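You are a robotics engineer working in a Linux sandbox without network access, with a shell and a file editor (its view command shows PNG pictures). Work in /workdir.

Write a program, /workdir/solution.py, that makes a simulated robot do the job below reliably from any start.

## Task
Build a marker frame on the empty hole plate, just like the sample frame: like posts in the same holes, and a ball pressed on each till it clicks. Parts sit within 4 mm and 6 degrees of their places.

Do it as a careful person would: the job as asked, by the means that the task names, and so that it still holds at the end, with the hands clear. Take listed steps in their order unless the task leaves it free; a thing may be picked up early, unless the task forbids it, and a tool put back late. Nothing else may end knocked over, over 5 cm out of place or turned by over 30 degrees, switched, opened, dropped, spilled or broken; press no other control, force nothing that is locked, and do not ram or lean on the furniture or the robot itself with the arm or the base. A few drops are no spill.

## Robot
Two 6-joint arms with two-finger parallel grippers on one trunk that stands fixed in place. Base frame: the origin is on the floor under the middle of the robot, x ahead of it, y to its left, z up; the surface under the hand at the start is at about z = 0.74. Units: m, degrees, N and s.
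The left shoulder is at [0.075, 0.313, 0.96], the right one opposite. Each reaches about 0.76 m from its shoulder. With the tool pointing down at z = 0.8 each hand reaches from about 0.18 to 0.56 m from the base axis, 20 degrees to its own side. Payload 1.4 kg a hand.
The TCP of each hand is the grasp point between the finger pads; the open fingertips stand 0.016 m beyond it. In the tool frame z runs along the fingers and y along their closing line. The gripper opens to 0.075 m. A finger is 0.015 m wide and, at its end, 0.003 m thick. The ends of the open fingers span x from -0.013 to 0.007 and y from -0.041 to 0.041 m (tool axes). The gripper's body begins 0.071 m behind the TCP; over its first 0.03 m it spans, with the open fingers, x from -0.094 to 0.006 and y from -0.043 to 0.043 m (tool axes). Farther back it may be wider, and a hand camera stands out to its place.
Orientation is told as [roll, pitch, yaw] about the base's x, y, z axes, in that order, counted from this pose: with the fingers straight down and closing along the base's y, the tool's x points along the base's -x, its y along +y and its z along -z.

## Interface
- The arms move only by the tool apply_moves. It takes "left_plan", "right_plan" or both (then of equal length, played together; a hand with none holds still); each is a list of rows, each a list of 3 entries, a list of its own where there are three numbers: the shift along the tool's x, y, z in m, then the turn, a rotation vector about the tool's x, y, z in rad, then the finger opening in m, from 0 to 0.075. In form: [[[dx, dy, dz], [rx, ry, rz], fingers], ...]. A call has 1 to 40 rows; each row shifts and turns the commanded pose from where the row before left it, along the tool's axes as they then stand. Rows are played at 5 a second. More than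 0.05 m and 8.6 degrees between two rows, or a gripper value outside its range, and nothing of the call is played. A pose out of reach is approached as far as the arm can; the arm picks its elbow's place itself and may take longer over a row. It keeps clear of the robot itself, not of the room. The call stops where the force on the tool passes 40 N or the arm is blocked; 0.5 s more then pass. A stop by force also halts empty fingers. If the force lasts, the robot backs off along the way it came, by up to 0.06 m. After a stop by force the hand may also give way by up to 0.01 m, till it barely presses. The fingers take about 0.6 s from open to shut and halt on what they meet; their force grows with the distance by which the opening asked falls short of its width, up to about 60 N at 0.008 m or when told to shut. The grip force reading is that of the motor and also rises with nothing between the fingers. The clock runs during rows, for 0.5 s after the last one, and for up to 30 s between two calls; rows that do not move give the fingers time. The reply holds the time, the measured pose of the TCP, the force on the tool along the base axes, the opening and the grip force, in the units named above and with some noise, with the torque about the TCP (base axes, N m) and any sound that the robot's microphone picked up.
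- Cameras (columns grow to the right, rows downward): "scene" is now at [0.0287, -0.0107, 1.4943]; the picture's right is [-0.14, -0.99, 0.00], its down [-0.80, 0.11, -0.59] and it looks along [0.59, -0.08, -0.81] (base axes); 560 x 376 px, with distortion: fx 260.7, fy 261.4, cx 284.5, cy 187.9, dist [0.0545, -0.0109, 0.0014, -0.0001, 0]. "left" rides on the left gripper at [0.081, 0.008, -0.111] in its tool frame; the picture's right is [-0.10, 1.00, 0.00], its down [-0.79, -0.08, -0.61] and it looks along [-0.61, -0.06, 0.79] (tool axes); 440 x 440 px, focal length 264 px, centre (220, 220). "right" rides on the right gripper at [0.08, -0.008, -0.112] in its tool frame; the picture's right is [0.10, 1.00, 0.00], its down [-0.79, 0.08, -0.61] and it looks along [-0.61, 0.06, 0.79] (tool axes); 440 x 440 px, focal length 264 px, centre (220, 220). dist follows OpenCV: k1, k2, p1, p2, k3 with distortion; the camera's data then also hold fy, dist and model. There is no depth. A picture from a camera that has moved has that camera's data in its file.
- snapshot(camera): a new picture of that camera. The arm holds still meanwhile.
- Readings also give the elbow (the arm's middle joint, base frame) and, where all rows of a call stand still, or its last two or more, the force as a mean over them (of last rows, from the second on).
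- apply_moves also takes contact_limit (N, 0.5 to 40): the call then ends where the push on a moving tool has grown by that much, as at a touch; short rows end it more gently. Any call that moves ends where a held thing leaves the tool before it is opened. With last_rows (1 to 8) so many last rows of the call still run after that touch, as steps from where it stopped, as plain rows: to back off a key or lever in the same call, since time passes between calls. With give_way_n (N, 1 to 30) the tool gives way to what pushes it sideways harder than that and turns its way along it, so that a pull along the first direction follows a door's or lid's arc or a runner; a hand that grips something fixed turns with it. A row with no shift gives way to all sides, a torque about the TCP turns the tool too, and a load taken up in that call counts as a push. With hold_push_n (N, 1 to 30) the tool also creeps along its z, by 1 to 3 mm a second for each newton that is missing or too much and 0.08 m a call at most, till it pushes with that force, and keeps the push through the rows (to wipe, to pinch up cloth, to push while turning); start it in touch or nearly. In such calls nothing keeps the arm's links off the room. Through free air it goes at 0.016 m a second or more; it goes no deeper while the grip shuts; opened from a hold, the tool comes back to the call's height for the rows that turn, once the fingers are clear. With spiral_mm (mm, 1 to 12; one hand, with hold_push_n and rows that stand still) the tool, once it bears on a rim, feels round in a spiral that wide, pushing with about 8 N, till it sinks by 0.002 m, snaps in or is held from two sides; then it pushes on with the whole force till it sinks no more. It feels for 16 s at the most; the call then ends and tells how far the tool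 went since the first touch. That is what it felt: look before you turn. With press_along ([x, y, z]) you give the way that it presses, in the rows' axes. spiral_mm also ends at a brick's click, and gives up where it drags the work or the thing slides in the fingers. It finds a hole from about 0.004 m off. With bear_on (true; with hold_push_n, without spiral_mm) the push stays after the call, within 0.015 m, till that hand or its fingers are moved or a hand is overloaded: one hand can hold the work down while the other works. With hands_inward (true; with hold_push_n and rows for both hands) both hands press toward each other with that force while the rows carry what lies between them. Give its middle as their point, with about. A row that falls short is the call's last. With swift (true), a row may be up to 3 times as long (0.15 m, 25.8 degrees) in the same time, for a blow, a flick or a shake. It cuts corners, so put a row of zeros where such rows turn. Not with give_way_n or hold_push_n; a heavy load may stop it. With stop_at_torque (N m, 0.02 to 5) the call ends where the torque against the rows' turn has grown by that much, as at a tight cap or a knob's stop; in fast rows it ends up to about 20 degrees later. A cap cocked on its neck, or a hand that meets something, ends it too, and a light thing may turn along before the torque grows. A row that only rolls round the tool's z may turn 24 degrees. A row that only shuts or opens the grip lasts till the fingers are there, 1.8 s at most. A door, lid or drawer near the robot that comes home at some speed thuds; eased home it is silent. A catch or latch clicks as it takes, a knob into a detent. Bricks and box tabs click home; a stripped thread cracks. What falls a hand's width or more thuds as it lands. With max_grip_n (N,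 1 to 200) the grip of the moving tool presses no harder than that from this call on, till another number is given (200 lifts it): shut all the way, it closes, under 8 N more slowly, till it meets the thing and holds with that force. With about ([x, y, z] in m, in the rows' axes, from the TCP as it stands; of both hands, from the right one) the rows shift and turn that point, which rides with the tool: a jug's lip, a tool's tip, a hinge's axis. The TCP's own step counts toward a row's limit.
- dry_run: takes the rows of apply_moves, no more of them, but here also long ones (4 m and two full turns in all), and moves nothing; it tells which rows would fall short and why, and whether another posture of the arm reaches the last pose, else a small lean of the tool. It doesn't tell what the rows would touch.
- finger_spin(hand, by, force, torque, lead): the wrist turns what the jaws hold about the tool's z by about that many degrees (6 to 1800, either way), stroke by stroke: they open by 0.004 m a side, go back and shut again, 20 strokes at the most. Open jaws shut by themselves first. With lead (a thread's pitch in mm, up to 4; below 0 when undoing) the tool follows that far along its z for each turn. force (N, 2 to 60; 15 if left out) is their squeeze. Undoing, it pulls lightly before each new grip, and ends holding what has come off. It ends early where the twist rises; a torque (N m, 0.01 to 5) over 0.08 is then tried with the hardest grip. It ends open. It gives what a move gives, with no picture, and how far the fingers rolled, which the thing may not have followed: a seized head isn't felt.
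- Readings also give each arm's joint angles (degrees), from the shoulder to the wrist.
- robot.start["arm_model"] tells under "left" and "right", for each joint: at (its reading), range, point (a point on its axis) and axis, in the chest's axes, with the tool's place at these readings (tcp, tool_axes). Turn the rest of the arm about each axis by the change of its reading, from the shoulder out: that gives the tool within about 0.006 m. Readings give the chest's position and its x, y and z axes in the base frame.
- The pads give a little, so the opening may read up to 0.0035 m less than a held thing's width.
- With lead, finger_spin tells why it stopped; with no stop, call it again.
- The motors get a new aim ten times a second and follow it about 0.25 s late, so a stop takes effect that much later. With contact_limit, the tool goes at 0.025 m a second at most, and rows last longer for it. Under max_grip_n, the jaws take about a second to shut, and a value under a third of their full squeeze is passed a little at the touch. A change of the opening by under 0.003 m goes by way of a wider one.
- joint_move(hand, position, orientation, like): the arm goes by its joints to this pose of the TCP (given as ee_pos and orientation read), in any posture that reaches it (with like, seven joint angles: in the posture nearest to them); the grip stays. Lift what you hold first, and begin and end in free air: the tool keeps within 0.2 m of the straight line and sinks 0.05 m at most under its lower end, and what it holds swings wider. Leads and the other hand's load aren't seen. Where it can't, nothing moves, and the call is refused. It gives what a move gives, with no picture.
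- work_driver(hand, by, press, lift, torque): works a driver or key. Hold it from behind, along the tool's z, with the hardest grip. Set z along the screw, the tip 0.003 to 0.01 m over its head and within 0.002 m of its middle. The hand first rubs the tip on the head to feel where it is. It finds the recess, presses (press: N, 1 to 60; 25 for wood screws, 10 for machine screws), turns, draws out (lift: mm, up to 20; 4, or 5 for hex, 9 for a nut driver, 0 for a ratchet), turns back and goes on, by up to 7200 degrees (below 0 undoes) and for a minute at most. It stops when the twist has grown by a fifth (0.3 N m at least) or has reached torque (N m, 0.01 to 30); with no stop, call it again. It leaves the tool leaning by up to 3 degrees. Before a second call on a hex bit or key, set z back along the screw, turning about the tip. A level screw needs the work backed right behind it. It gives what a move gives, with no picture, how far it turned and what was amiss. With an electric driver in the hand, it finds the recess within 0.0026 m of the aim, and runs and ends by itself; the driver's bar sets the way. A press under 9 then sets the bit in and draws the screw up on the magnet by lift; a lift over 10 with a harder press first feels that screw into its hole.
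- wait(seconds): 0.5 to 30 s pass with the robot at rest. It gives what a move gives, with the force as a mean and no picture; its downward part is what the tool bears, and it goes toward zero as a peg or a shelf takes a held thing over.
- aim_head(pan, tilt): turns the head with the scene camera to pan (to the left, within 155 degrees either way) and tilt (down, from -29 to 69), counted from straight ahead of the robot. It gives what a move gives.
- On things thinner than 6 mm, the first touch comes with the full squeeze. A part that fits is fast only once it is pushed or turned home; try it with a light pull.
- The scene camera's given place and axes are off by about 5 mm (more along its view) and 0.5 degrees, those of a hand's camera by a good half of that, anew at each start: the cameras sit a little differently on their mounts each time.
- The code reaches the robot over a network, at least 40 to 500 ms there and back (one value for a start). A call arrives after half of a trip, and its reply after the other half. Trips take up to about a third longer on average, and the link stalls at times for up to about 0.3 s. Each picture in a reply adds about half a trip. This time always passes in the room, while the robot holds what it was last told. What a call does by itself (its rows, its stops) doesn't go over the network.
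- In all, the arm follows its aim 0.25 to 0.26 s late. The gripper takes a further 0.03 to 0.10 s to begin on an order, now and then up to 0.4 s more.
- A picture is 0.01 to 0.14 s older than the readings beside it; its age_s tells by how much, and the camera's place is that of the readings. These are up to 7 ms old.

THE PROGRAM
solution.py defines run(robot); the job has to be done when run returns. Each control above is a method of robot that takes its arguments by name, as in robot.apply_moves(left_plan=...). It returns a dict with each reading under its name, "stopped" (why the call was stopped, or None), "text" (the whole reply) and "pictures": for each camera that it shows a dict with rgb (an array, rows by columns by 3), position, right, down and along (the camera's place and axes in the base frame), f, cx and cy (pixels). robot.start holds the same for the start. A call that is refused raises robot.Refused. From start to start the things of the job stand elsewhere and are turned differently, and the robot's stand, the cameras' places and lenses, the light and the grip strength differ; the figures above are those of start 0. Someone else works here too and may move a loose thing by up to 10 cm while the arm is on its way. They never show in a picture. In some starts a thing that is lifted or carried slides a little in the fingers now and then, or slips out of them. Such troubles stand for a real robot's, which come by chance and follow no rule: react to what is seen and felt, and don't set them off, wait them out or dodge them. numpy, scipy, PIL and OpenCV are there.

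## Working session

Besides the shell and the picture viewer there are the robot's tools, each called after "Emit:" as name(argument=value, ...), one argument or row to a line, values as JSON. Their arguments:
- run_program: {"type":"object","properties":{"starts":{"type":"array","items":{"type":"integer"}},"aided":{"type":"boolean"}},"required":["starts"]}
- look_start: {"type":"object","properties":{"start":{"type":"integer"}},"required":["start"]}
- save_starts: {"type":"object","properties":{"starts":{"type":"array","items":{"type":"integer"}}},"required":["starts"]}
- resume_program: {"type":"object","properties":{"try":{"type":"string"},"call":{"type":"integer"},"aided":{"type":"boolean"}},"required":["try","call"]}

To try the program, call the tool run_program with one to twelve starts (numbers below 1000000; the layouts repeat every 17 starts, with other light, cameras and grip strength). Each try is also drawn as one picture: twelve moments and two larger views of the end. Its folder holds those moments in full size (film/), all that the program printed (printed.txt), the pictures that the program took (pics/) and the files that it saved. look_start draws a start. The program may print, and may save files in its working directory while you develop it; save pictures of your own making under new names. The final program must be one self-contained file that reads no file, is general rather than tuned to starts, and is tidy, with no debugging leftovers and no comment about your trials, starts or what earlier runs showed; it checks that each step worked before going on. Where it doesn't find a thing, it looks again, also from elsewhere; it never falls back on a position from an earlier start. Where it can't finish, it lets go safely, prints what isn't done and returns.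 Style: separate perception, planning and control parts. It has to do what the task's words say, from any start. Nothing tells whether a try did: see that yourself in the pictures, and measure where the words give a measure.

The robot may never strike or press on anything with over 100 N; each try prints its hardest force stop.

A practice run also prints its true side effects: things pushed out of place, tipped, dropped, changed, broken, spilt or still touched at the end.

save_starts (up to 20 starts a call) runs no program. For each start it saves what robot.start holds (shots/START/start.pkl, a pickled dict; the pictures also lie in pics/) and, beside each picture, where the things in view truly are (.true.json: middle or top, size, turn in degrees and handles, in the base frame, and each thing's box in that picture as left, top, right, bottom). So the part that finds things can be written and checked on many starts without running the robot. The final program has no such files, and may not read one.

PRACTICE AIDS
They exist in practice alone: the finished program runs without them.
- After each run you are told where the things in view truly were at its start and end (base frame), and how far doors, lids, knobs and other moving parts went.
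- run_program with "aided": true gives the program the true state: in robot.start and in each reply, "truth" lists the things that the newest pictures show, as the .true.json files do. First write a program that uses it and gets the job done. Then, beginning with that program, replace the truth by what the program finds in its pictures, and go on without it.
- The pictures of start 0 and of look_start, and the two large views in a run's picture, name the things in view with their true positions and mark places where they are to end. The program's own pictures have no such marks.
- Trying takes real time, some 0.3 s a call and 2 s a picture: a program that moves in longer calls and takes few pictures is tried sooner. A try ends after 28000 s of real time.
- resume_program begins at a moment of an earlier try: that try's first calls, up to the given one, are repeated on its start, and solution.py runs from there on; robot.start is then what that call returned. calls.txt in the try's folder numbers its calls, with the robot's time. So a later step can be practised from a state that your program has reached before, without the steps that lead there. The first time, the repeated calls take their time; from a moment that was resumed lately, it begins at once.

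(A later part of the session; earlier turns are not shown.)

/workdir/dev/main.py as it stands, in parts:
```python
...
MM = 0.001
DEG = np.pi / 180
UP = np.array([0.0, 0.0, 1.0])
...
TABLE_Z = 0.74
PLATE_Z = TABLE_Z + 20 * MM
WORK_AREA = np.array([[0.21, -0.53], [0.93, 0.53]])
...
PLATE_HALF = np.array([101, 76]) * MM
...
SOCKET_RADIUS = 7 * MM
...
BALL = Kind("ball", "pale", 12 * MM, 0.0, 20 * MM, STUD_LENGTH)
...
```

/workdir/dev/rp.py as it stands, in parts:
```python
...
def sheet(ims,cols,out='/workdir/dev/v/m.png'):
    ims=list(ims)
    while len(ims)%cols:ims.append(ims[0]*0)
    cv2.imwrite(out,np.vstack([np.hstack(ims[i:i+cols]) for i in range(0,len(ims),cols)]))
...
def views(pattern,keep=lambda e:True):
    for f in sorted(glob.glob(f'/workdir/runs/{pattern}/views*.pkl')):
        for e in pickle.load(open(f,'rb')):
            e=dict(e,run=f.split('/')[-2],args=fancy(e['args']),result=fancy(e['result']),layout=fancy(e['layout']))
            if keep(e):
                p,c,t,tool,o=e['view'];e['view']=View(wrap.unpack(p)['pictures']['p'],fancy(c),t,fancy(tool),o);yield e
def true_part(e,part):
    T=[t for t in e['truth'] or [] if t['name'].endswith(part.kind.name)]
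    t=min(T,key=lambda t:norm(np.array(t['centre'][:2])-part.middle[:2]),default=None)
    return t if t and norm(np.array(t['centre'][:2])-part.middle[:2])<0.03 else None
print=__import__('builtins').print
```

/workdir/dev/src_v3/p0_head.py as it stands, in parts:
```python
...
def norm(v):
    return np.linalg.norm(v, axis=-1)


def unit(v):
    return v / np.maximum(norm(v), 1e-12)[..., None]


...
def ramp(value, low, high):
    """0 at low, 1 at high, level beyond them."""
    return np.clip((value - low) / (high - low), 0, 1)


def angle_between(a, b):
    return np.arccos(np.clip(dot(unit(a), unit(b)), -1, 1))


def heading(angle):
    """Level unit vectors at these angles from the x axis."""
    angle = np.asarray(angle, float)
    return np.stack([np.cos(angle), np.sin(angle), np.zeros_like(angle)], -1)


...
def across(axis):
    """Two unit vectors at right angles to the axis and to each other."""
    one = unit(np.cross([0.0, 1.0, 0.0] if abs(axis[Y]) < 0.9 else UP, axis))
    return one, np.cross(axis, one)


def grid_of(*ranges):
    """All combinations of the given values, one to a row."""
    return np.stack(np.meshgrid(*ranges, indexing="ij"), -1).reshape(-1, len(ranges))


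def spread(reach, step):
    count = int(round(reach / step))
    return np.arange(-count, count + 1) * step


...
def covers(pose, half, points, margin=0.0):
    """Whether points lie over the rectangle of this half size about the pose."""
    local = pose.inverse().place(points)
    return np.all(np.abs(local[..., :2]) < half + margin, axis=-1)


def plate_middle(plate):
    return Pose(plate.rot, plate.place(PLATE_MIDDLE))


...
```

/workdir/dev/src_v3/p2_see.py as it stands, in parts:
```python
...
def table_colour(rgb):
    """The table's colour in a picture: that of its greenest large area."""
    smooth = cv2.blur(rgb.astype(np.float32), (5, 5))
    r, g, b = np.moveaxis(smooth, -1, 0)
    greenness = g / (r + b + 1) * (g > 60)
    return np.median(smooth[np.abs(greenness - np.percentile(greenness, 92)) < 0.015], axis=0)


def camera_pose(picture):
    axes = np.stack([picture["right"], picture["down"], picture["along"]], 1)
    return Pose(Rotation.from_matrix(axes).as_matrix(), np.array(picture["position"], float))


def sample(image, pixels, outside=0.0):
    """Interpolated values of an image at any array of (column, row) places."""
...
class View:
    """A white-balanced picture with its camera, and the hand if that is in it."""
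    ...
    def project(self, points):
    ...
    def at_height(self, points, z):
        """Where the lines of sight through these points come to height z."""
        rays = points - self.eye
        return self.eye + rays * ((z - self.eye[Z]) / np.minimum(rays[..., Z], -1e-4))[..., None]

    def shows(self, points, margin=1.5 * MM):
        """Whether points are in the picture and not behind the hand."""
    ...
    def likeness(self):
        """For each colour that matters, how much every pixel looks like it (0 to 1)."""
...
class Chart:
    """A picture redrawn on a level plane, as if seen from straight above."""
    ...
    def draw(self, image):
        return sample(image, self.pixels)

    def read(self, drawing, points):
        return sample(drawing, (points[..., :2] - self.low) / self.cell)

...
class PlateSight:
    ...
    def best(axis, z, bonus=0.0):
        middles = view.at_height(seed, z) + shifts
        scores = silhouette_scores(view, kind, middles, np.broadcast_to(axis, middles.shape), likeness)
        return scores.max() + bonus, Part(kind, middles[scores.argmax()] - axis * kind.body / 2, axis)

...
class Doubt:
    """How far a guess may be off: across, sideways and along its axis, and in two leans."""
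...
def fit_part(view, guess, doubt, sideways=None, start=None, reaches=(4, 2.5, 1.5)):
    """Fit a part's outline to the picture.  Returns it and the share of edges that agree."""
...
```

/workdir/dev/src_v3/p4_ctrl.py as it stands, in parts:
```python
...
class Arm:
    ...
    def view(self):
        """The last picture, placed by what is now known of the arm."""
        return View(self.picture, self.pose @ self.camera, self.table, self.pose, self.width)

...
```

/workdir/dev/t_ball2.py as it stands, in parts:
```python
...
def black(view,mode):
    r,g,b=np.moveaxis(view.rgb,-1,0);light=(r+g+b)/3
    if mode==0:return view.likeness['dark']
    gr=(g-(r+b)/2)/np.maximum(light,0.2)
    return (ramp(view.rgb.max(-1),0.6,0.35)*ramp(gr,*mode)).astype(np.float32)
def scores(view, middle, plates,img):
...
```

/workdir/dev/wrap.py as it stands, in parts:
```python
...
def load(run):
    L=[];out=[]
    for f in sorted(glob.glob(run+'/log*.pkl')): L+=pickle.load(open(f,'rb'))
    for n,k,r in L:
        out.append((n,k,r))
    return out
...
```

```bash
cd /workdir && cat > dev/t_ball3.py <<'E'
import sys;sys.path.insert(0,'/workdir/dev')
from rp import *
exec(open('dev/t_ball2.py').read().split('R=[]')[0])
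R=[];ims=[]
for e in views('01[89]*',lambda e:e['name']=='measure_resting' and e['args'][0].kind is BALL):
    r,ag=e['result'];t=true_part(e,r)
    if t is None or ag<0.35: continue
    v=e['view'];m=fit_part(v,r,Doubt((15*MM,)*3,(0.1*DEG,)*2))[0].origin
    zt=t['centre'][2]+0.004*np.cos(t['tilt']*DEG)
    s=scores(v,r.origin,e['layout'].plates,black(v,(0.14,0.08)))
    R.append((int(e['run'].split('start')[1]),e['n'],t['tilt'],angle_between(r.origin-v.eye,-UP)/DEG,(m[2]-zt)/MM,*s,s[0]-max(s[1:])))
R=np.array(R);np.set_printoptions(precision=0)
U=R[R[:,2]<10];Ly=R[R[:,2]>=10]
print(len(U),len(Ly),'size err',np.percentile(U[:,4],[0,10,50,90,100]),np.percentile(Ly[:,4],[0,10,50,90,100]))
print(U[np.argsort(U[:,8])[:12]]);print(Ly[np.argsort(-Ly[:,8])[:20]])
E
python3 dev/t_ball3.py
```

```text
121 29 size err [-2. -1.  0.  2.  3.] [-8. -7. -4.  1.  3.]
[[ 32. 495.   0.  82.   0.  44.  94.  69. -49.]
 [ 32. 500.   0.  82.   0.  49.  98.  74. -49.]
 [ 32. 490.   0.  79.   1.  56.  84.  55. -28.]
 [ 26. 721.   0.  40.   3. -16.   9.  10. -26.]
 [ 23. 722.   0.  61.   1.  17.  37.  32. -20.]
 [ 32. 486.   0.  78.   0.  62.  80.  53. -18.]
 [ 27. 478.   0.  45.   2.  -2.  12.  15. -17.]
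 [ 29. 269.   0.  77.  -1.  29.  20.  43. -14.]
 [ 24. 221.   0.  45.   2.  -1.  10.  12. -13.]
 [ 32. 329.   0.  60.  -2.  27.  37.  40. -13.]
 [ 22. 711.   0.  78.  -0.  44.  30.  55. -12.]
 [ 23. 724.   0.  60.   1.  19.  28.  30. -11.]]
[[ 27. 539.  73.  17.  -7.  -2.  -5.  -9.   3.]
 [ 27. 530.  73.  14.  -8.   0.  -1.  -1.   1.]
 [ 27. 548.  73.  17.  -6.  -2.  -2.  -7.   1.]
 [ 27. 522.  73.  11.  -7.   0.   4.   5.  -5.]
 [ 26. 898.  73.   2.  -5.   0.  17.  18. -18.]
 [ 26. 903.  73.   2.  -3.   0.  19.  18. -19.]
 [ 26. 913.  73.   3.  -2.   0.  18.  19. -19.]
 [ 26. 908.  73.   2.  -2.   0.  19.  18. -19.]
 [ 18. 660.  90.   5.  -6.   0.  26.  19. -26.]
 [ 22. 663.  73.  11.  -4.   0.  30.  18. -30.]
 [ 18. 649.  90.   9.  -6.   0.  34.  26. -34.]
 [ 18. 654.  90.   8.  -5.   0.  34.  27. -34.]
 [ 22. 653.  73.  11.  -4.   0.  36.  25. -36.]
 [ 22. 658.  73.  11.  -4.   0.  36.  24. -36.]
 [ 18. 644.  90.   9.  -7.   0.  39.  30. -39.]
 [ 22. 648.  73.  11.  -5.   0.  39.  28. -39.]
 [ 26. 824.  73.  54.   3. -37.   5.  16. -53.]
 [ 26. 822.  73.  54.   3. -35.  10.  22. -57.]
 [ 27. 505.  73.  65.   2. -60.   3.  -2. -63.]
 [ 20. 317.  73.  71.   1. -62.   0.   4. -66.]]
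```

```bash
cd /workdir && cat >> dev/t_ball3.py <<'E'
want={(int(r[0]),int(r[1])) for r in list(U[np.argsort(U[:,8])[:16]])+list(Ly[np.argsort(-Ly[:,8])[:2]])+list(Ly[np.argsort(Ly[:,8])[:6]])}
for e in views('01[89]*',lambda e:e['name']=='measure_resting' and (int(e['run'].split('start')[1]),e['n']) in want):
    r=e['result'][0];t=true_part(e,r);v=e['view'];im=draw(v,[],r.origin,55,2,gain=1.3)
    cv2.putText(im,f"{e['run'][-2:]}:{e['n']} T{t['tilt']} v{angle_between(r.origin-v.eye,-UP)/DEG:.0f}",(2,12),0,0.42,(0,255,255),1);ims.append(im)
sheet(ims,6);print(np.sort(U[:,8]))
E
python3 dev/t_ball3.py | tail -3
```

```text
   6.   6.   9.   9.   9.  11.  11.  12.  13.  13.  13.  13.  13.  14.  14.  14.  15.  15.  15.  15.  16.  16.  17.  17.  18.  18.  19.  19.  19.  19.  20.  20.  20.  20.  21.  22.  22.  22.  23.
  23.  23.  23.  23.  24.  24.  24.  24.  25.  25.  26.  26.  26.  26.  26.  26.  27.  28.  28.  29.  29.  29.  29.  30.  30.  30.  31.  31.  32.  32.  32.  32.  33.  35.  38.  43.  43.  45.  47.
  47.  51.  51.  54.]
```

View /workdir/dev/v/m.png

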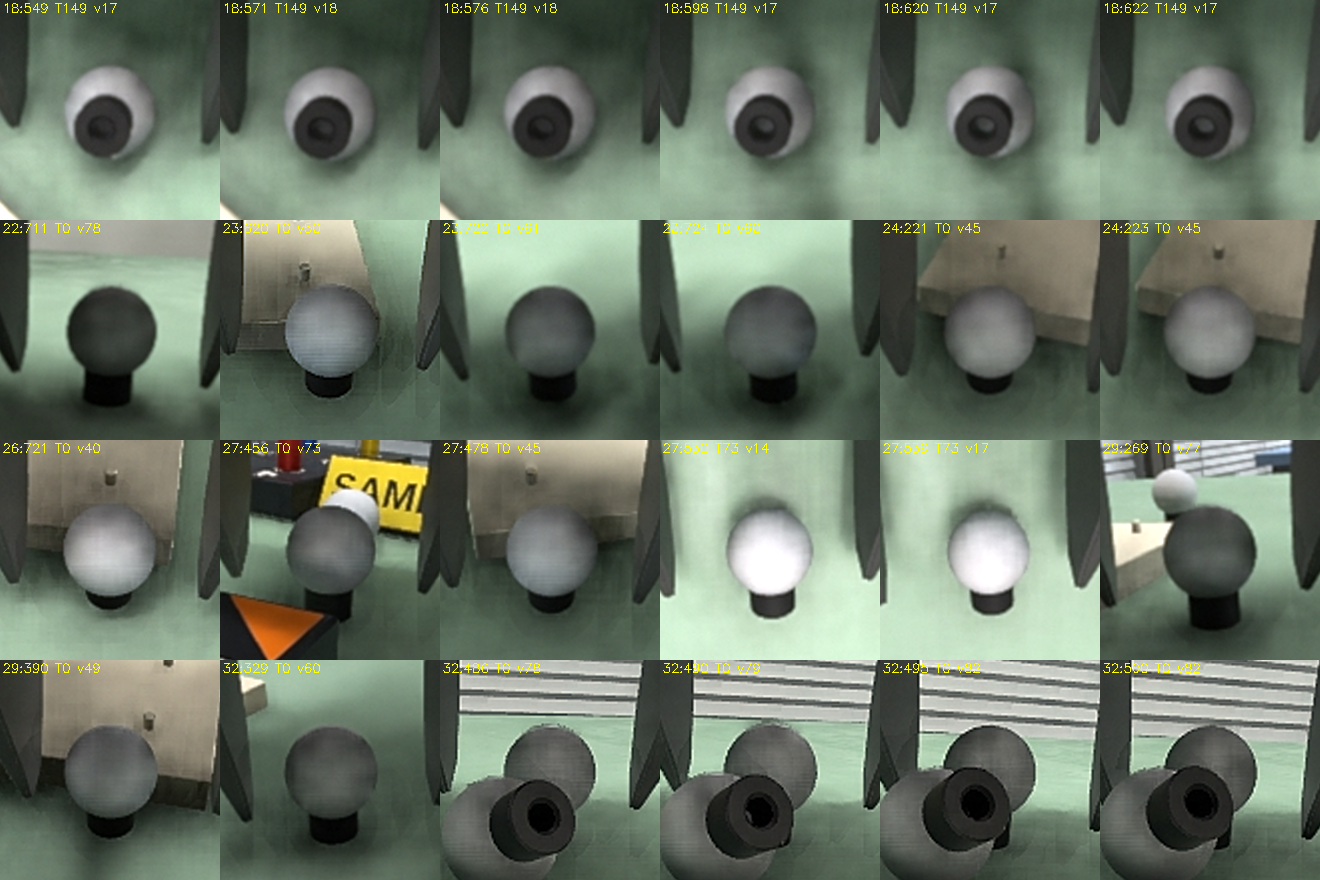

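```bash
cd /workdir && cat > dev/t_ball4.py <<'E'
import sys;sys.path.insert(0,'/workdir/dev')
from rp import *
import os
tilt, yaw = grid_of(np.array([30, 45, 60, 73, 90, 105, 120, 135,150, 170]), np.arange(0, 360, 6)).T * DEG
tilt, yaw = np.r_[0, tilt], np.r_[0, yaw]
axes = heading(yaw) * np.sin(tilt)[:, None] + UP * np.cos(tilt)[:, None]
def prep(view, middle, plates):
    ray = unit(middle - view.eye)
    plane = np.array(across(ray))
    offsets = grid_of(*[spread(23 * MM, 1 * MM)] * 2)
    points = middle + offsets @ plane
    known = view.shows(points)
    on_ball = norm(offsets) < BALL.radius
    for plate in plates:
        for z in (TABLE_Z, PLATE_Z):
            known &= on_ball | ~covers(plate_middle(plate), PLATE_HALF, view.at_height(points, z), 3 * MM)
    rgb=sample(view.rgb,view.project(points))
    pointing = -axes @ plane.T
    sine, cosine = norm(pointing)[:, None], (axes @ ray)[:, None]
    along = unit(pointing) @ offsets.T
    aside = (unit(pointing)[:, ::-1] * [1, -1]) @ offsets.T
    bulge = np.abs(cosine) * np.sqrt(np.maximum(SOCKET_RADIUS ** 2 - aside ** 2, 0))
    socket = ((np.abs(aside) < SOCKET_RADIUS) & (along > 10 * MM * sine - bulge)
              & (along < BALL.below * sine + bulge) & (~on_ball | (cosine > 0)))
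    return rgb,known,on_ball,np.packbits(socket,1)
if not os.path.exists('dev/ball4.pkl'):
    D=[]
    for e in views('01[89]*',lambda e:e['name'] in('measure_resting','study_part') and e['args'][0].kind is BALL):
        near=e['name']=='measure_resting'
        r,ag=e['result'] if near else (e['result'],1)
        if r is None or ag<0.35: continue
        t=true_part(e,r)
        if t is None: continue
        v=e['view'];m=fit_part(v,r,Doubt((15*MM,)*3,(0.1*DEG,)*2))[0].origin
        zt=t['centre'][2]+0.004*np.cos(t['tilt']*DEG)
        D.append(((int(e['run'].split('start')[1]),e['n'],near,t['tilt'],t['yaw'],angle_between(r.origin-v.eye,-UP)/DEG,(m[2]-zt)/MM),prep(v,r.origin,e['layout'].plates)))
    pickle.dump(D,open('dev/ball4.pkl','wb'))
D=pickle.load(open('dev/ball4.pkl','rb'))
D=[(i,(*p[:3],np.unpackbits(p[3],axis=1)[:,:len(p[1])].astype(np.float32))) for i,p in D if not(i[0]==32 and 480<i[1]<505)]
np.set_printoptions(precision=0)
def run(pc,hi,lo,g,half,show=False):
    R=[]
    for info,(rgb,known,on,socket) in D:
        r,g_,b=rgb.T;light=rgb.mean(1)
        level=np.percentile(light[on&known],pc)
        black=ramp(light/level,hi,lo)*ramp((g_-(r+b)/2)/np.maximum(light,0.2),*g)
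        s=socket@((black-half)*known);k=1+s[1:].argmax();k73=s[np.isclose(tilt,73*DEG)].max()
        R.append((*info,s[0],s[0]-s[tilt>70*DEG].max(),tilt[k]/DEG,yaw[k]/DEG,s[k]-k73))
    R=np.array(R);o=f'{pc} {hi} {lo} {g} {half} '
    for near in (0,1):
        Q=R[R[:,2]==near];U=Q[Q[:,3]<10];L=Q[Q[:,3]>=10]
        o+=f"| U {np.sort(U[:,8])[[0,1,2,5,10,35]]} L {np.sort(L[:,8])[::-1][:5]}"
    print(o)
    if show: print(R[R[:,3]>=10]);U=R[R[:,3]<10];print(U[np.argsort(U[:,8])[:10]])
if __name__=='__main__':
  for pc in (60,80):
    for hi,lo in ((0.55,0.35),(0.65,0.45),(0.5,0.3)):
        for g in ((9,8),(0.14,0.08)):
            for half in (0.5,0.4):run(pc,hi,lo,g,half)
E
python3 dev/t_ball4.py
```

```text
60 0.55 0.35 (9, 8) 0.5 | U [-33. -10.   9.  15.  23.  39.] L [ 35.  29.   4.   3. -15.]| U [-42. -21. -13.  -9.  -0.  28.] L [ 15.  15.   1. -20. -21.]
60 0.55 0.35 (9, 8) 0.4 | U [-40. -21.  -0.   9.  16.  34.] L [ 27.  20.  10.  -8. -13.]| U [-47. -24. -18. -12.  -4.  34.] L [ -2.  -2. -16. -23. -27.]
60 0.55 0.35 (0.14, 0.08) 0.5 | U [-3.  1.  3.  7. 11. 18.] L [  8.  -3.  -7. -12. -16.]| U [-10.  -2.  -1.   2.   5.  13.] L [15. 15.  3.  2.  0.]
60 0.55 0.35 (0.14, 0.08) 0.4 | U [ 3.  8. 10. 12. 16. 21.] L [ -3. -11. -16. -24. -24.]| U [-13.   3.   7.  10.  12.  22.] L [ -2.  -2.  -9. -11. -13.]
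60 0.65 0.45 (9, 8) 0.5 | U [-48. -34. -26. -14.  -8.  24.] L [28. 16.  9.  7. -2.]| U [-38. -37. -37. -31. -20.  30.] L [  3.  -4. -13. -17. -23.]
60 0.65 0.45 (9, 8) 0.4 | U [-56. -42. -37. -24. -16.  15.] L [ 19.   8.   5.  -2. -13.]| U [-45. -45. -42. -36. -24.  27.] L [  9.   8.  -3.  -8. -35.]
60 0.65 0.45 (0.14, 0.08) 0.5 | U [ 1.  6.  7. 10. 14. 20.] L [  4.  -7.  -9. -17. -18.]| U [-38.  -4.  -1.   1.   5.  15.] L [  3.   0.  -4. -11. -21.]
60 0.65 0.45 (0.14, 0.08) 0.4 | U [ 5.  5.  7. 14. 17. 24.] L [ -7. -11. -20. -22. -25.]| U [-43.  -7.   4.   8.  11.  23.] L [ -9. -11. -16. -24. -34.]
60 0.5 0.3 (9, 8) 0.5 | U [-6. -1.  6. 21. 30. 37.] L [ 32.  22.   7. -14. -26.]| U [-35. -11.  -0.   8.  15.  26.] L [ 43.  41.  33. -17. -18.]
60 0.5 0.3 (9, 8) 0.4 | U [-14. -13.  12.  23.  28.  36.] L [ 32.  27.  -4.  -7. -19.]| U [-40. -13.  -3.   4.  10.  34.] L [ 25.  23.  16. -29. -30.]
60 0.5 0.3 (0.14, 0.08) 0.5 | U [-5.  0.  2.  5. 10. 17.] L [ 13.   0.  -6. -10. -13.]| U [-3. -2. -2.  1.  5. 11.] L [43. 41. 34.  3.  2.]
60 0.5 0.3 (0.14, 0.08) 0.4 | U [ 2.  7.  9. 11. 15. 19.] L [  2. -10. -13. -23. -23.]| U [-0.  3.  7.  9. 11. 20.] L [ 25.  24.  16.  -9. -11.]
80 0.55 0.35 (9, 8) 0.5 | U [-40. -12.  -4.   3.  13.  38.] L [29. 19. 14.  0. -1.]| U [-40. -25. -25. -19. -14.  30.] L [-14. -21. -22. -22. -25.]
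80 0.55 0.35 (9, 8) 0.4 | U [-48. -23. -12.  -6.   8.  30.] L [ 21.  20.  11.   0. -10.]| U [-45. -33. -32. -23. -18.  32.] L [ -1.  -8. -21. -27. -33.]
80 0.55 0.35 (0.14, 0.08) 0.5 | U [-2.  4.  5.  8. 12. 18.] L [  5.  -4.  -7. -13. -16.]| U [-26.  -1.  -0.   2.   6.  14.] L [  3.   0.  -1.  -7. -19.]
80 0.55 0.35 (0.14, 0.08) 0.4 | U [ 4.  9.  9. 13. 17. 22.] L [ -5. -11. -17. -22. -25.]| U [-31.   4.   7.  10.  11.  23.] L [ -9. -11. -14. -20. -32.]
80 0.65 0.45 (9, 8) 0.5 | U [-46. -46. -44. -30. -19.  17.] L [ 19.   6.   5.  -5. -10.]| U [-39. -38. -37. -29. -25.  22.] L [ 16.  12.  -4.  -7. -25.]
80 0.65 0.45 (9, 8) 0.4 | U [-54. -53. -53. -37. -28.   7.] L [ 10.  -3.  -4. -14. -15.]| U [-46. -45. -45. -33. -30.  15.] L [  9.   5. -11. -14. -37.]
80 0.65 0.45 (0.14, 0.08) 0.5 | U [-20.   4.   6.   9.  15.  21.] L [  2.  -6. -10. -18. -19.]| U [-55. -24.  -7.  -2.   4.  16.] L [  2.  -1.  -5. -13. -22.]
80 0.65 0.45 (0.14, 0.08) 0.4 | U [-30.   1.   6.  13.  18.  24.] L [ -8. -11. -19. -23. -26.]| U [-60. -30. -13.   2.   8.  23.] L [-10. -12. -17. -26. -35.]
80 0.5 0.3 (9, 8) 0.5 | U [-18.  -7.   9.  17.  26.  37.] L [ 37.  31.   4.  -4. -17.]| U [-41. -17. -11.  -5.   2.  28.] L [-19. -20. -21. -23. -34.]
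80 0.5 0.3 (9, 8) 0.4 | U [-26. -19.   4.  14.  21.  35.] L [ 29.  22.   2.  -7. -16.]| U [-46. -20. -14.  -9.   1.  34.] L [-22. -27. -31. -31. -34.]
80 0.5 0.3 (0.14, 0.08) 0.5 | U [-4.  2.  2.  6. 10. 17.] L [  9.  -1.  -6. -11. -14.]| U [-11.  -2.  -1.   2.   5.  13.] L [  3.   1.   1.  -5. -18.]
80 0.5 0.3 (0.14, 0.08) 0.4 | U [ 3.  8. 11. 12. 16. 20.] L [ -2. -10. -14. -23. -25.]| U [-15.   3.   7.  10.  12.  22.] L [ -9. -11. -12. -18. -31.]
```

```bash
cd /workdir && cat > dev/t_ball5.py <<'E'
import sys;sys.path.insert(0,'/workdir/dev')
from t_ball4 import *
sel=np.r_[0,np.nonzero(tilt>70*DEG)[0]]
D2=[(i,(a,b,c,np.ascontiguousarray(d[sel]))) for i,(a,b,c,d) in D]
def ev(p):
    pc,mid,wid,gm,gw,floor,half,hb=p;M=[]
    for info,(rgb,known,on,socket) in D2:
        r,g_,b=rgb.T;light=rgb.mean(1)
        level=np.percentile(light[on&known],pc)
        black=ramp(light/level,mid+wid,mid-wid)*ramp((g_-(r+b)/2)/np.maximum(light,floor),gm+gw,gm-gw)
        s=socket@((black-np.where(on,hb,half))*known).astype(np.float32)
        M.append((s[0]-s[1:].max())*(1 if info[3]<10 else -1))
    return np.array(M)
rng=np.random.default_rng(0);p=np.array([70,0.45,0.1,0.11,0.03,0.2,0.4,0.4]);sd=np.array([6,0.03,0.02,0.012,0.01,0.04,0.03,0.04])
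f=lambda M:np.mean(np.exp(-M/8))
b=f(ev(p))
import time;t0=time.time()
while time.time()-t0<100:
    q=p+sd*rng.normal(size=8)*(rng.random(8)<0.5);q[0]=min(q[0],90);q[2]=max(q[2],0.05);q[4]=max(q[4],0.02)
    c=f(ev(q))
    if c<b:b,p=c,q
M=ev(p);np.set_printoptions(precision=3);print(p,b);np.set_printoptions(precision=0)
I=np.array([i for i,_ in D2]);k=np.argsort(M)[:14];print(np.c_[I[k],M[k]])
E
python3 dev/t_ball5.py
```

```text
[79.194  0.324  0.15   0.157  0.056  0.253  0.316  0.366] 0.027120119
[[  26.  721.    1.    0.  -43.   40.    3.    0.]
 [  26.  820.    0.   73.  119.   37.    4.    3.]
 [  26.  719.    0.    0.  -43.   26.    2.   12.]
 [  20.  471.    0.    0.  159.   53.   -1.   12.]
 [  29.  392.    1.    0.  -70.   49.    2.   13.]
 [  18.  440.    0.    0.  143.   30.   -0.   16.]
 [  23.  328.    0.    0.  -26.   31.    1.   17.]
 [  20.  313.    0.   73.   -1.   47.    2.   18.]
 [  27.  478.    1.    0.   48.   45.    2.   19.]
 [   2.  297.    0.    0. -116.   29.    2.   19.]
 [  20.  280.    0.    0.   67.   31.   -4.   19.]
 [  29.  390.    1.    0.  -70.   49.    2.   20.]
 [  18.  499.    0.    0.  137.   29.    5.   20.]
 [  24.  219.    0.    0.   -1.   29.    2.   21.]]
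```

```bash
cd /workdir && cat > dev/t_ball6.py <<'E'
import sys;sys.path.insert(0,'/workdir/dev')
from t_ball4 import *
for info,(rgb,known,on,socket) in D:
    if info[3]<10: continue
    r,g_,b=rgb.T;light=rgb.mean(1)
    level=np.percentile(light[on&known],80)
    black=ramp(light/level,0.47,0.18)*ramp((g_-(r+b)/2)/np.maximum(light,0.25),0.21,0.1)
    s=socket@((black-0.33)*known)
    T=np.unique(tilt);best=np.array([s[tilt==t].max() for t in T]);k=s.argmax()
    print(np.array(info,float),np.round(tilt[k]/DEG),np.round(yaw[k]/DEG),np.round(best-best.max()).astype(int))
print(T/DEG)
E
python3 dev/t_ball6.py
```

```text
[ 18. 435.   0. 149.  61.  29. -12.] 150.0 108.0 [-114  -97  -79  -54  -64  -71  -61  -47  -19    0  -72]
[ 18. 525.   0. 149.  61.  12.  -6.] 150.0 114.0 [ -70  -73  -91 -102 -100  -86  -69  -42  -12    0  -58]
[ 18. 527.   1. 149.  61.  18.  -6.] 135.0 114.0 [-49 -50 -62 -77 -78 -70 -53 -29   0  -2 -53]
[ 18. 542.   0. 149.  61.  29. -12.] 150.0 108.0 [-112  -95  -78  -50  -59  -67  -57  -43  -15    0  -71]
[ 18. 547.   0. 149.  61.  12. -10.] 150.0 114.0 [-66 -68 -86 -95 -94 -80 -65 -39  -9   0 -56]
[ 18. 549.   1. 149.  61.  17.  -7.] 150.0 114.0 [-45 -45 -59 -74 -79 -75 -59 -36 -11   0 -45]
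[ 18. 564.   0. 149.  61.  29. -12.] 150.0 108.0 [-113  -96  -79  -52  -62  -69  -61  -45  -18    0  -65]
[ 18. 569.   0. 149.  61.  12.  -5.] 150.0 114.0 [-62 -65 -83 -95 -93 -82 -66 -40 -11   0 -54]
[ 18. 571.   1. 149.  61.  18.  -6.] 150.0 108.0 [-38 -38 -52 -67 -69 -64 -48 -27  -2   0 -46]
[ 18. 576.   1. 149.  61.  18.  -0.] 150.0 108.0 [-53 -52 -65 -80 -86 -80 -63 -39 -12   0 -49]
[ 18. 591.   0. 149.  83.  29. -11.] 150.0 66.0 [-77 -60 -61 -79 -91 -88 -77 -59 -27   0 -59]
[ 18. 596.   0. 149.  83.  11.  -9.] 150.0 72.0 [-54 -58 -75 -88 -87 -74 -61 -44 -16   0 -51]
[ 18. 598.   1. 149.  83.  17.  -1.] 150.0 66.0 [-34 -33 -47 -62 -71 -67 -53 -37 -19   0 -43]
[ 18. 613.   0. 149.  84.  29. -11.] 150.0 66.0 [-76 -59 -60 -78 -90 -85 -74 -58 -27   0 -59]
[ 18. 618.   0. 149.  84.  11. -14.] 150.0 72.0 [ -65  -68  -86 -100 -101  -87  -71  -48  -19    0  -54]
[ 18. 620.   1. 149.  84.  17.   1.] 150.0 66.0 [-31 -30 -44 -59 -68 -65 -52 -37 -19   0 -41]
[ 18. 622.   1. 149.  84.  17.  -7.] 150.0 66.0 [-32 -32 -45 -61 -69 -65 -51 -35 -16   0 -42]
[ 18. 637.   0.  90. 170.  29.  -1.] 73.0 84.0 [ -75  -17  -16  -17    0   -1  -22  -61 -105 -135 -145]
[ 18. 642.   0.  90. 170.   6. -13.] 60.0 84.0 [-37 -17  -3   0   0  -7 -17 -29 -54 -86 -92]
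[ 18. 644.   1.  90. 170.   9.  -7.] 60.0 84.0 [-47 -19  -6   0  -2 -11 -18 -41 -68 -94 -97]
[ 18. 649.   1.  90. 170.   9.  -6.] 60.0 84.0 [-45 -21  -6   0  -2 -11 -18 -38 -66 -97 -97]
[ 18. 654.   1.  90. 170.   8.  -5.] 60.0 84.0 [-44 -22  -6   0  -2 -10 -18 -37 -64 -96 -96]
[ 18. 660.   1.  90. 170.   5.  -6.] 73.0 78.0 [-42 -23  -8  -2   0  -9 -17 -32 -57 -90 -96]
[ 20. 313.   0.  73.  -1.  47.   2.] 45.0 186.0 [-26  -1   0   0  -7 -24 -29 -29 -29 -40 -54]
[ 20. 315.   1.  73.  -1.  70.   1.] 60.0 192.0 [-38 -21  -5   0   0   0   0   0   0   0  -9]
[ 20. 317.   1.  73.  -1.  71.   1.] 60.0 192.0 [-40 -24  -8   0   0   0   0   0   0   0  -9]
[ 20. 435.   0.  73. -10.  30.  -6.] 60.0 210.0 [-33 -16 -17   0 -11 -21 -22 -28 -39 -45 -53]
[ 22. 507.   0.  73. -79.  28.  -2.] 73.0 324.0 [ -41   -1   -2   -1    0  -11  -32  -67 -106 -113 -123]
[ 22. 646.   0.  73. -79.   6.  -9.] 60.0 324.0 [-33 -17  -2   0  -1  -9 -18 -30 -56 -89 -86]
[ 22. 648.   1.  73. -79.  11.  -5.] 60.0 324.0 [ -53  -23   -6    0   -1  -11  -20  -45  -79 -113 -103]
[ 22. 653.   1.  73. -79.  11.  -4.] 60.0 324.0 [ -50  -22   -6    0   -1  -11  -21  -45  -78 -110 -101]
[ 22. 658.   1.  73. -79.  11.  -4.] 60.0 324.0 [ -48  -21   -6    0   -1  -12  -22  -46  -79 -109  -99]
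[ 22. 663.   1.  73. -79.  11.  -4.] 60.0 324.0 [ -46  -20   -5    0   -1  -12  -22  -46  -77 -107  -95]
[  23.  465.    0.   73. -161.   33.    1.] 60.0 282.0 [-43 -25 -25   0  -5 -16 -18 -21 -34 -41 -57]
[  23.  695.    0.   73. -161.   47.   -2.] 73.0 282.0 [ -33  -31  -21  -10    0   -6  -43  -88 -113 -128 -137]
[ 24. 346.   0.  90.  81.  49.   2.] 73.0 336.0 [-30 -12  -7  -1   0   0 -12 -12 -12 -23 -37]
[ 26. 820.   0.  73. 119.  37.   4.] 73.0 342.0 [  -4  -14  -15   -4    0   -6  -14  -49  -85  -90 -101]
[ 26. 822.   1.  73. 119.  54.   3.] 73.0 342.0 [-41 -15 -20 -17   0  -1  -4 -42 -64 -72 -85]
[ 26. 824.   1.  73. 119.  54.   3.] 73.0 342.0 [-40 -12 -17 -16   0  -1  -2 -40 -60 -69 -81]
[  26.  891.    0.   73. -161.   28.   -3.] 60.0 66.0 [ -57  -44  -18    0   -4   -6  -18  -29  -62  -96 -106]
[  26.  896.    0.   73. -161.    1.  -10.] 60.0 60.0 [-34 -26  -6   0  -3  -2 -16 -24 -41 -72 -90]
[  26.  898.    1.   73. -161.    2.   -5.] 73.0 60.0 [-41 -36 -13   0   0  -3 -12 -23 -48 -82 -96]
[  26.  903.    1.   73. -161.    2.   -3.] 73.0 60.0 [-40 -37 -14  -1   0  -4 -13 -25 -51 -84 -96]
[  26.  908.    1.   73. -161.    2.   -2.] 73.0 60.0 [-40 -39 -15  -1   0  -3 -13 -24 -49 -84 -95]
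[  26.  913.    1.   73. -161.    3.   -2.] 73.0 60.0 [-42 -38 -14   0   0  -4 -13 -24 -49 -84 -97]
[  27.  340.    0.   73. -143.   44.   -4.] 60.0 144.0 [ -64  -36  -29    0   -1   -4  -17  -28  -56  -90 -102]
[ 27. 498.   0.  73.   3.  59.   3.] 45.0 216.0 [-39 -14   0   0   0  -1  -1  -1  -1  -8 -24]
[  27.  503.    0.   73. -143.   44.    0.] 60.0 138.0 [-37 -12 -12   0  -4 -19 -20 -22 -41 -48 -73]
[  27.  505.    1.   73. -143.   65.    2.] 73.0 144.0 [-41 -21  -5  -2   0 -12 -29 -36 -42 -43 -60]
[  27.  507.    1.   73. -143.   65.    1.] 73.0 144.0 [-41 -21  -4  -1   0 -11 -28 -36 -42 -42 -59]
[ 27. 520.   0.  73. -34.   8. -10.] 60.0 240.0 [-31 -36 -16   0  -2  -3 -10 -21 -29 -57 -83]
[ 27. 522.   1.  73. -34.  11.  -7.] 60.0 240.0 [-28 -31 -18   0   0  -2  -8 -19 -25 -50 -80]
[ 27. 530.   1.  73. -34.  14.  -8.] 60.0 240.0 [-27 -28 -20   0  -3  -5  -8 -20 -27 -41 -81]
[ 27. 539.   1.  73. -34.  17.  -7.] 60.0 240.0 [-24 -23 -22   0  -1  -5  -2 -18 -27 -35 -77]
[ 27. 548.   1.  73. -34.  17.  -6.] 73.0 240.0 [-24 -23 -23  -1   0  -5  -2 -17 -25 -35 -78]
[ 27. 568.   0.  74. -36.  28.  -2.] 73.0 252.0 [ -60  -13    0   -3    0  -17  -27  -55  -90 -100 -110]
[ 27. 573.   0.  74. -36.  52.   3.] 45.0 240.0 [-34  -5   0   0  -6 -26 -38 -41 -40 -52 -64]
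[ 27. 578.   0.  74. -36.  21.  -3.] 45.0 240.0 [ -52  -15    0   -4   -2  -15  -23  -45  -80 -104 -105]
[ 27. 583.   0.  74. -36.  51.   3.] 45.0 240.0 [-30  -1   0   0  -7 -26 -38 -41 -40 -53 -64]
[ 32. 454.   0. 119. -94.  44.   2.] 120.0 6.0 [ -78  -60  -61  -62  -63  -40  -13    0  -35  -73 -110]
[  0.  30.  45.  60.  73.  90. 105. 120. 135. 150. 170.]
```

```bash
cd /workdir && cat > dev/t_table.py <<'E'
import sys;sys.path.insert(0,'/workdir/dev')
from rp import *
ims=[]
for j in range(0,57,3):
    P=pickle.load(open(f'shots/{j}/start.pkl','rb'))['pictures']['scene'];view=View(P,camera_pose(P),table_colour(P['rgb']))
    chart=Chart(view,WORK_AREA[0]-0.1,WORK_AREA[1]+0.1,4*MM,TABLE_Z)
    g=chart.draw(view.likeness['green'])
    mask=cv2.morphologyEx((g>0.5).astype(np.uint8),cv2.MORPH_OPEN,np.ones((7,7)))
    hull=cv2.convexHull(cv2.findNonZero(mask))
    im=np.clip(chart.draw(view.rgb)[...,::-1]*150,0,255).astype(np.uint8).copy()
    cv2.polylines(im,[hull],True,(0,0,255),1)
    H=chart.low+hull[:,0]*chart.cell;print(j,H.min(0),H.max(0))
    ims.append(np.ascontiguousarray(im.transpose(1,0,2)[::-1,::-1]))
sheet(ims,5)
E
python3 dev/t_table.py
```

```text
0 [ 0.17 -0.59] [0.95 0.63]
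3 [ 0.19 -0.63] [0.96 0.51]
6 [ 0.14 -0.59] [0.96 0.63]
9 [ 0.19 -0.59] [0.97 0.63]
12 [ 0.14 -0.63] [0.96 0.59]
15 [ 0.18 -0.54] [0.94 0.63]
18 [ 0.19 -0.63] [0.96 0.55]
21 [ 0.18 -0.55] [1.01 0.63]
24 [ 0.18 -0.63] [0.94 0.6 ]
27 [ 0.13 -0.55] [0.97 0.63]
30 [ 0.13 -0.59] [0.95 0.63]
33 [ 0.19 -0.63] [0.95 0.6 ]
36 [ 0.19 -0.59] [0.95 0.63]
39 [ 0.19 -0.53] [0.95 0.63]
42 [ 0.15 -0.63] [0.96 0.58]
45 [ 0.19 -0.54] [0.95 0.63]
48 [ 0.18 -0.63] [0.94 0.55]
51 [ 0.19 -0.59] [0.95 0.63]
54 [ 0.18 -0.63] [0.94 0.5 ]
```

View /workdir/dev/v/m.png

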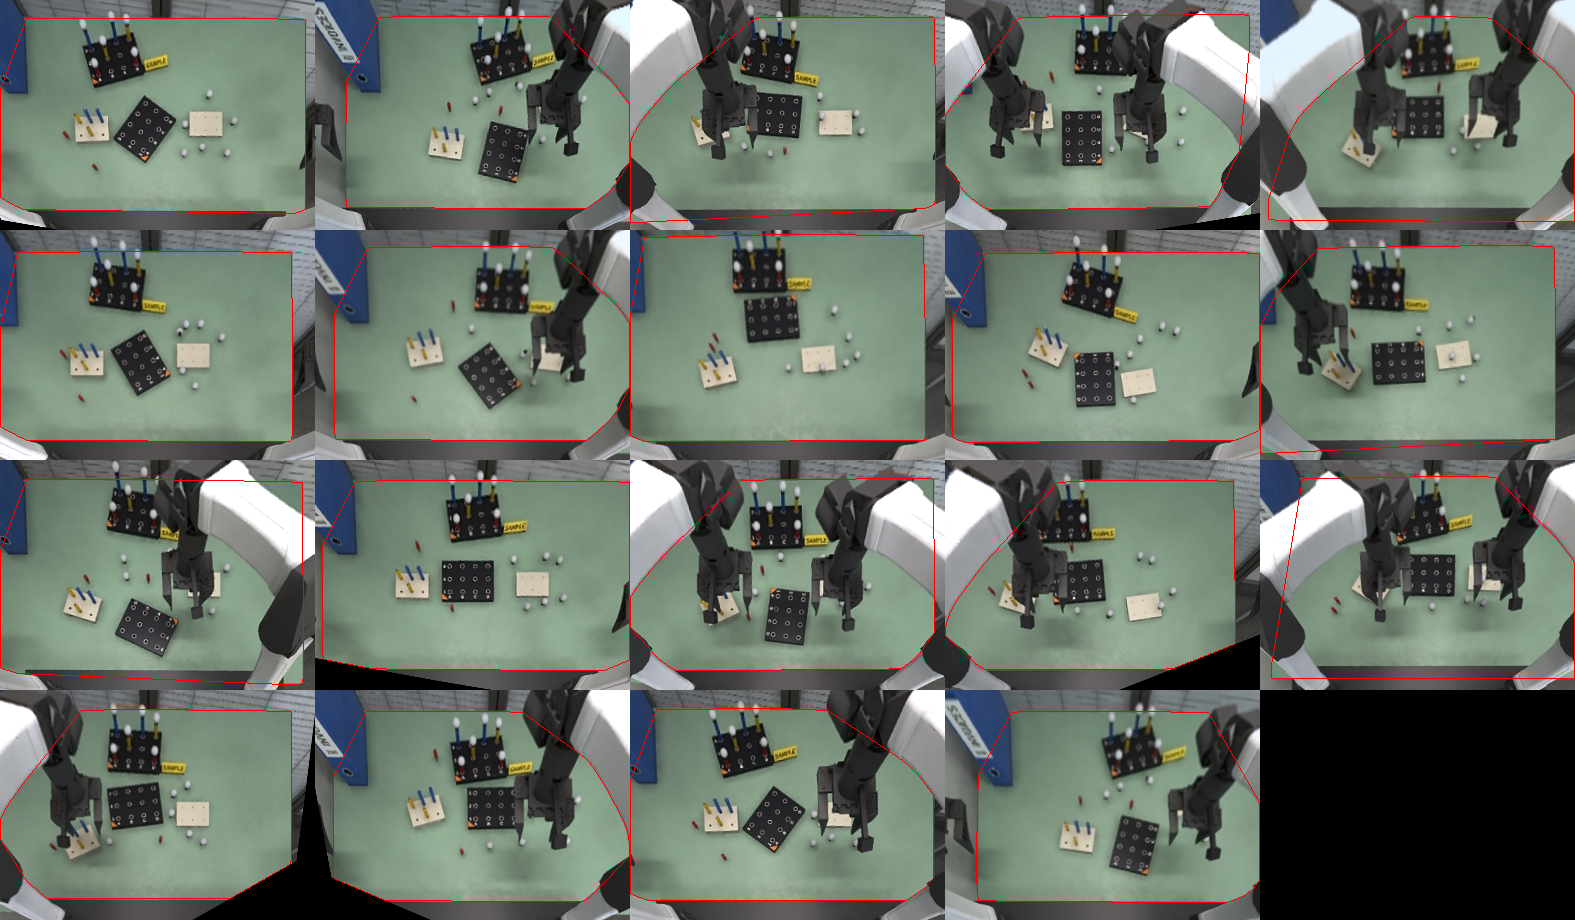

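```bash
cd /workdir && python3 - <<'E'
import pickle,cv2,numpy as np
ims=[]
for j in (3,20,15,32,1,4):
    S=pickle.load(open(f'shots/{j}/start.pkl','rb'));im=S['pictures']['scene']['rgb'][...,::-1].copy();print(j,S['left_ee_pos'],S['right_ee_pos'])
    cv2.putText(im,str(j),(5,20),0,0.7,(0,255,255),2);ims.append(im)
cv2.imwrite('dev/v/m.png',np.vstack([np.hstack(ims[:3]),np.hstack(ims[3:])]))
for j in range(17):
    print(j,[(round(S['left_ee_pos'][1],2),round(S['right_ee_pos'][1],2)) for S in (pickle.load(open(f'shots/{k}/start.pkl','rb')) for k in (j,j+17,j+34))])
E
```

```text
3 [0.2859, 0.4161, 0.9556] [0.3349, -0.2081, 0.9597]
20 [0.289, 0.4175, 0.9571] [0.3157, -0.2364, 0.9593]
15 [0.2926, 0.5608, 0.962] [0.2807, -0.434, 0.9575]
32 [0.2365, 0.4909, 0.9576] [0.2828, -0.4345, 0.9987]
1 [0.2755, 0.4443, 0.9898] [0.305, -0.134, 1.0008]
4 [0.2374, 0.4845, 0.9581] [0.3225, -0.0819, 0.9603]
0 [(0.54, -0.45), (0.48, -0.12), (0.47, -0.45)]
1 [(0.44, -0.13), (0.45, -0.21), (0.44, -0.22)]
2 [(0.12, -0.16), (0.09, -0.15), (0.14, -0.13)]
3 [(0.42, -0.21), (0.42, -0.24), (0.42, -0.21)]
4 [(0.48, -0.08), (0.49, -0.44), (0.48, -0.44)]
5 [(0.15, -0.1), (0.49, -0.44), (0.15, -0.44)]
6 [(0.13, -0.44), (0.13, -0.1), (0.48, -0.44)]
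7 [(0.2, -0.45), (0.48, -0.44), (0.2, -0.44)]
8 [(0.45, -0.19), (0.45, -0.54), (0.09, -0.2)]
9 [(0.22, -0.09), (0.55, -0.08), (0.49, -0.1)]
10 [(0.49, -0.44), (0.24, -0.44), (0.49, -0.44)]
11 [(0.22, -0.42), (0.24, -0.42), (0.22, -0.42)]
12 [(0.09, -0.18), (0.46, -0.47), (0.18, -0.14)]
13 [(0.24, -0.1), (0.49, -0.08), (0.5, -0.1)]
14 [(0.43, -0.22), (0.43, -0.19), (0.43, -0.17)]
15 [(0.56, -0.43), (0.49, -0.43), (0.49, -0.43)]
16 [(0.45, -0.47), (0.46, -0.47), (0.46, -0.14)]
```

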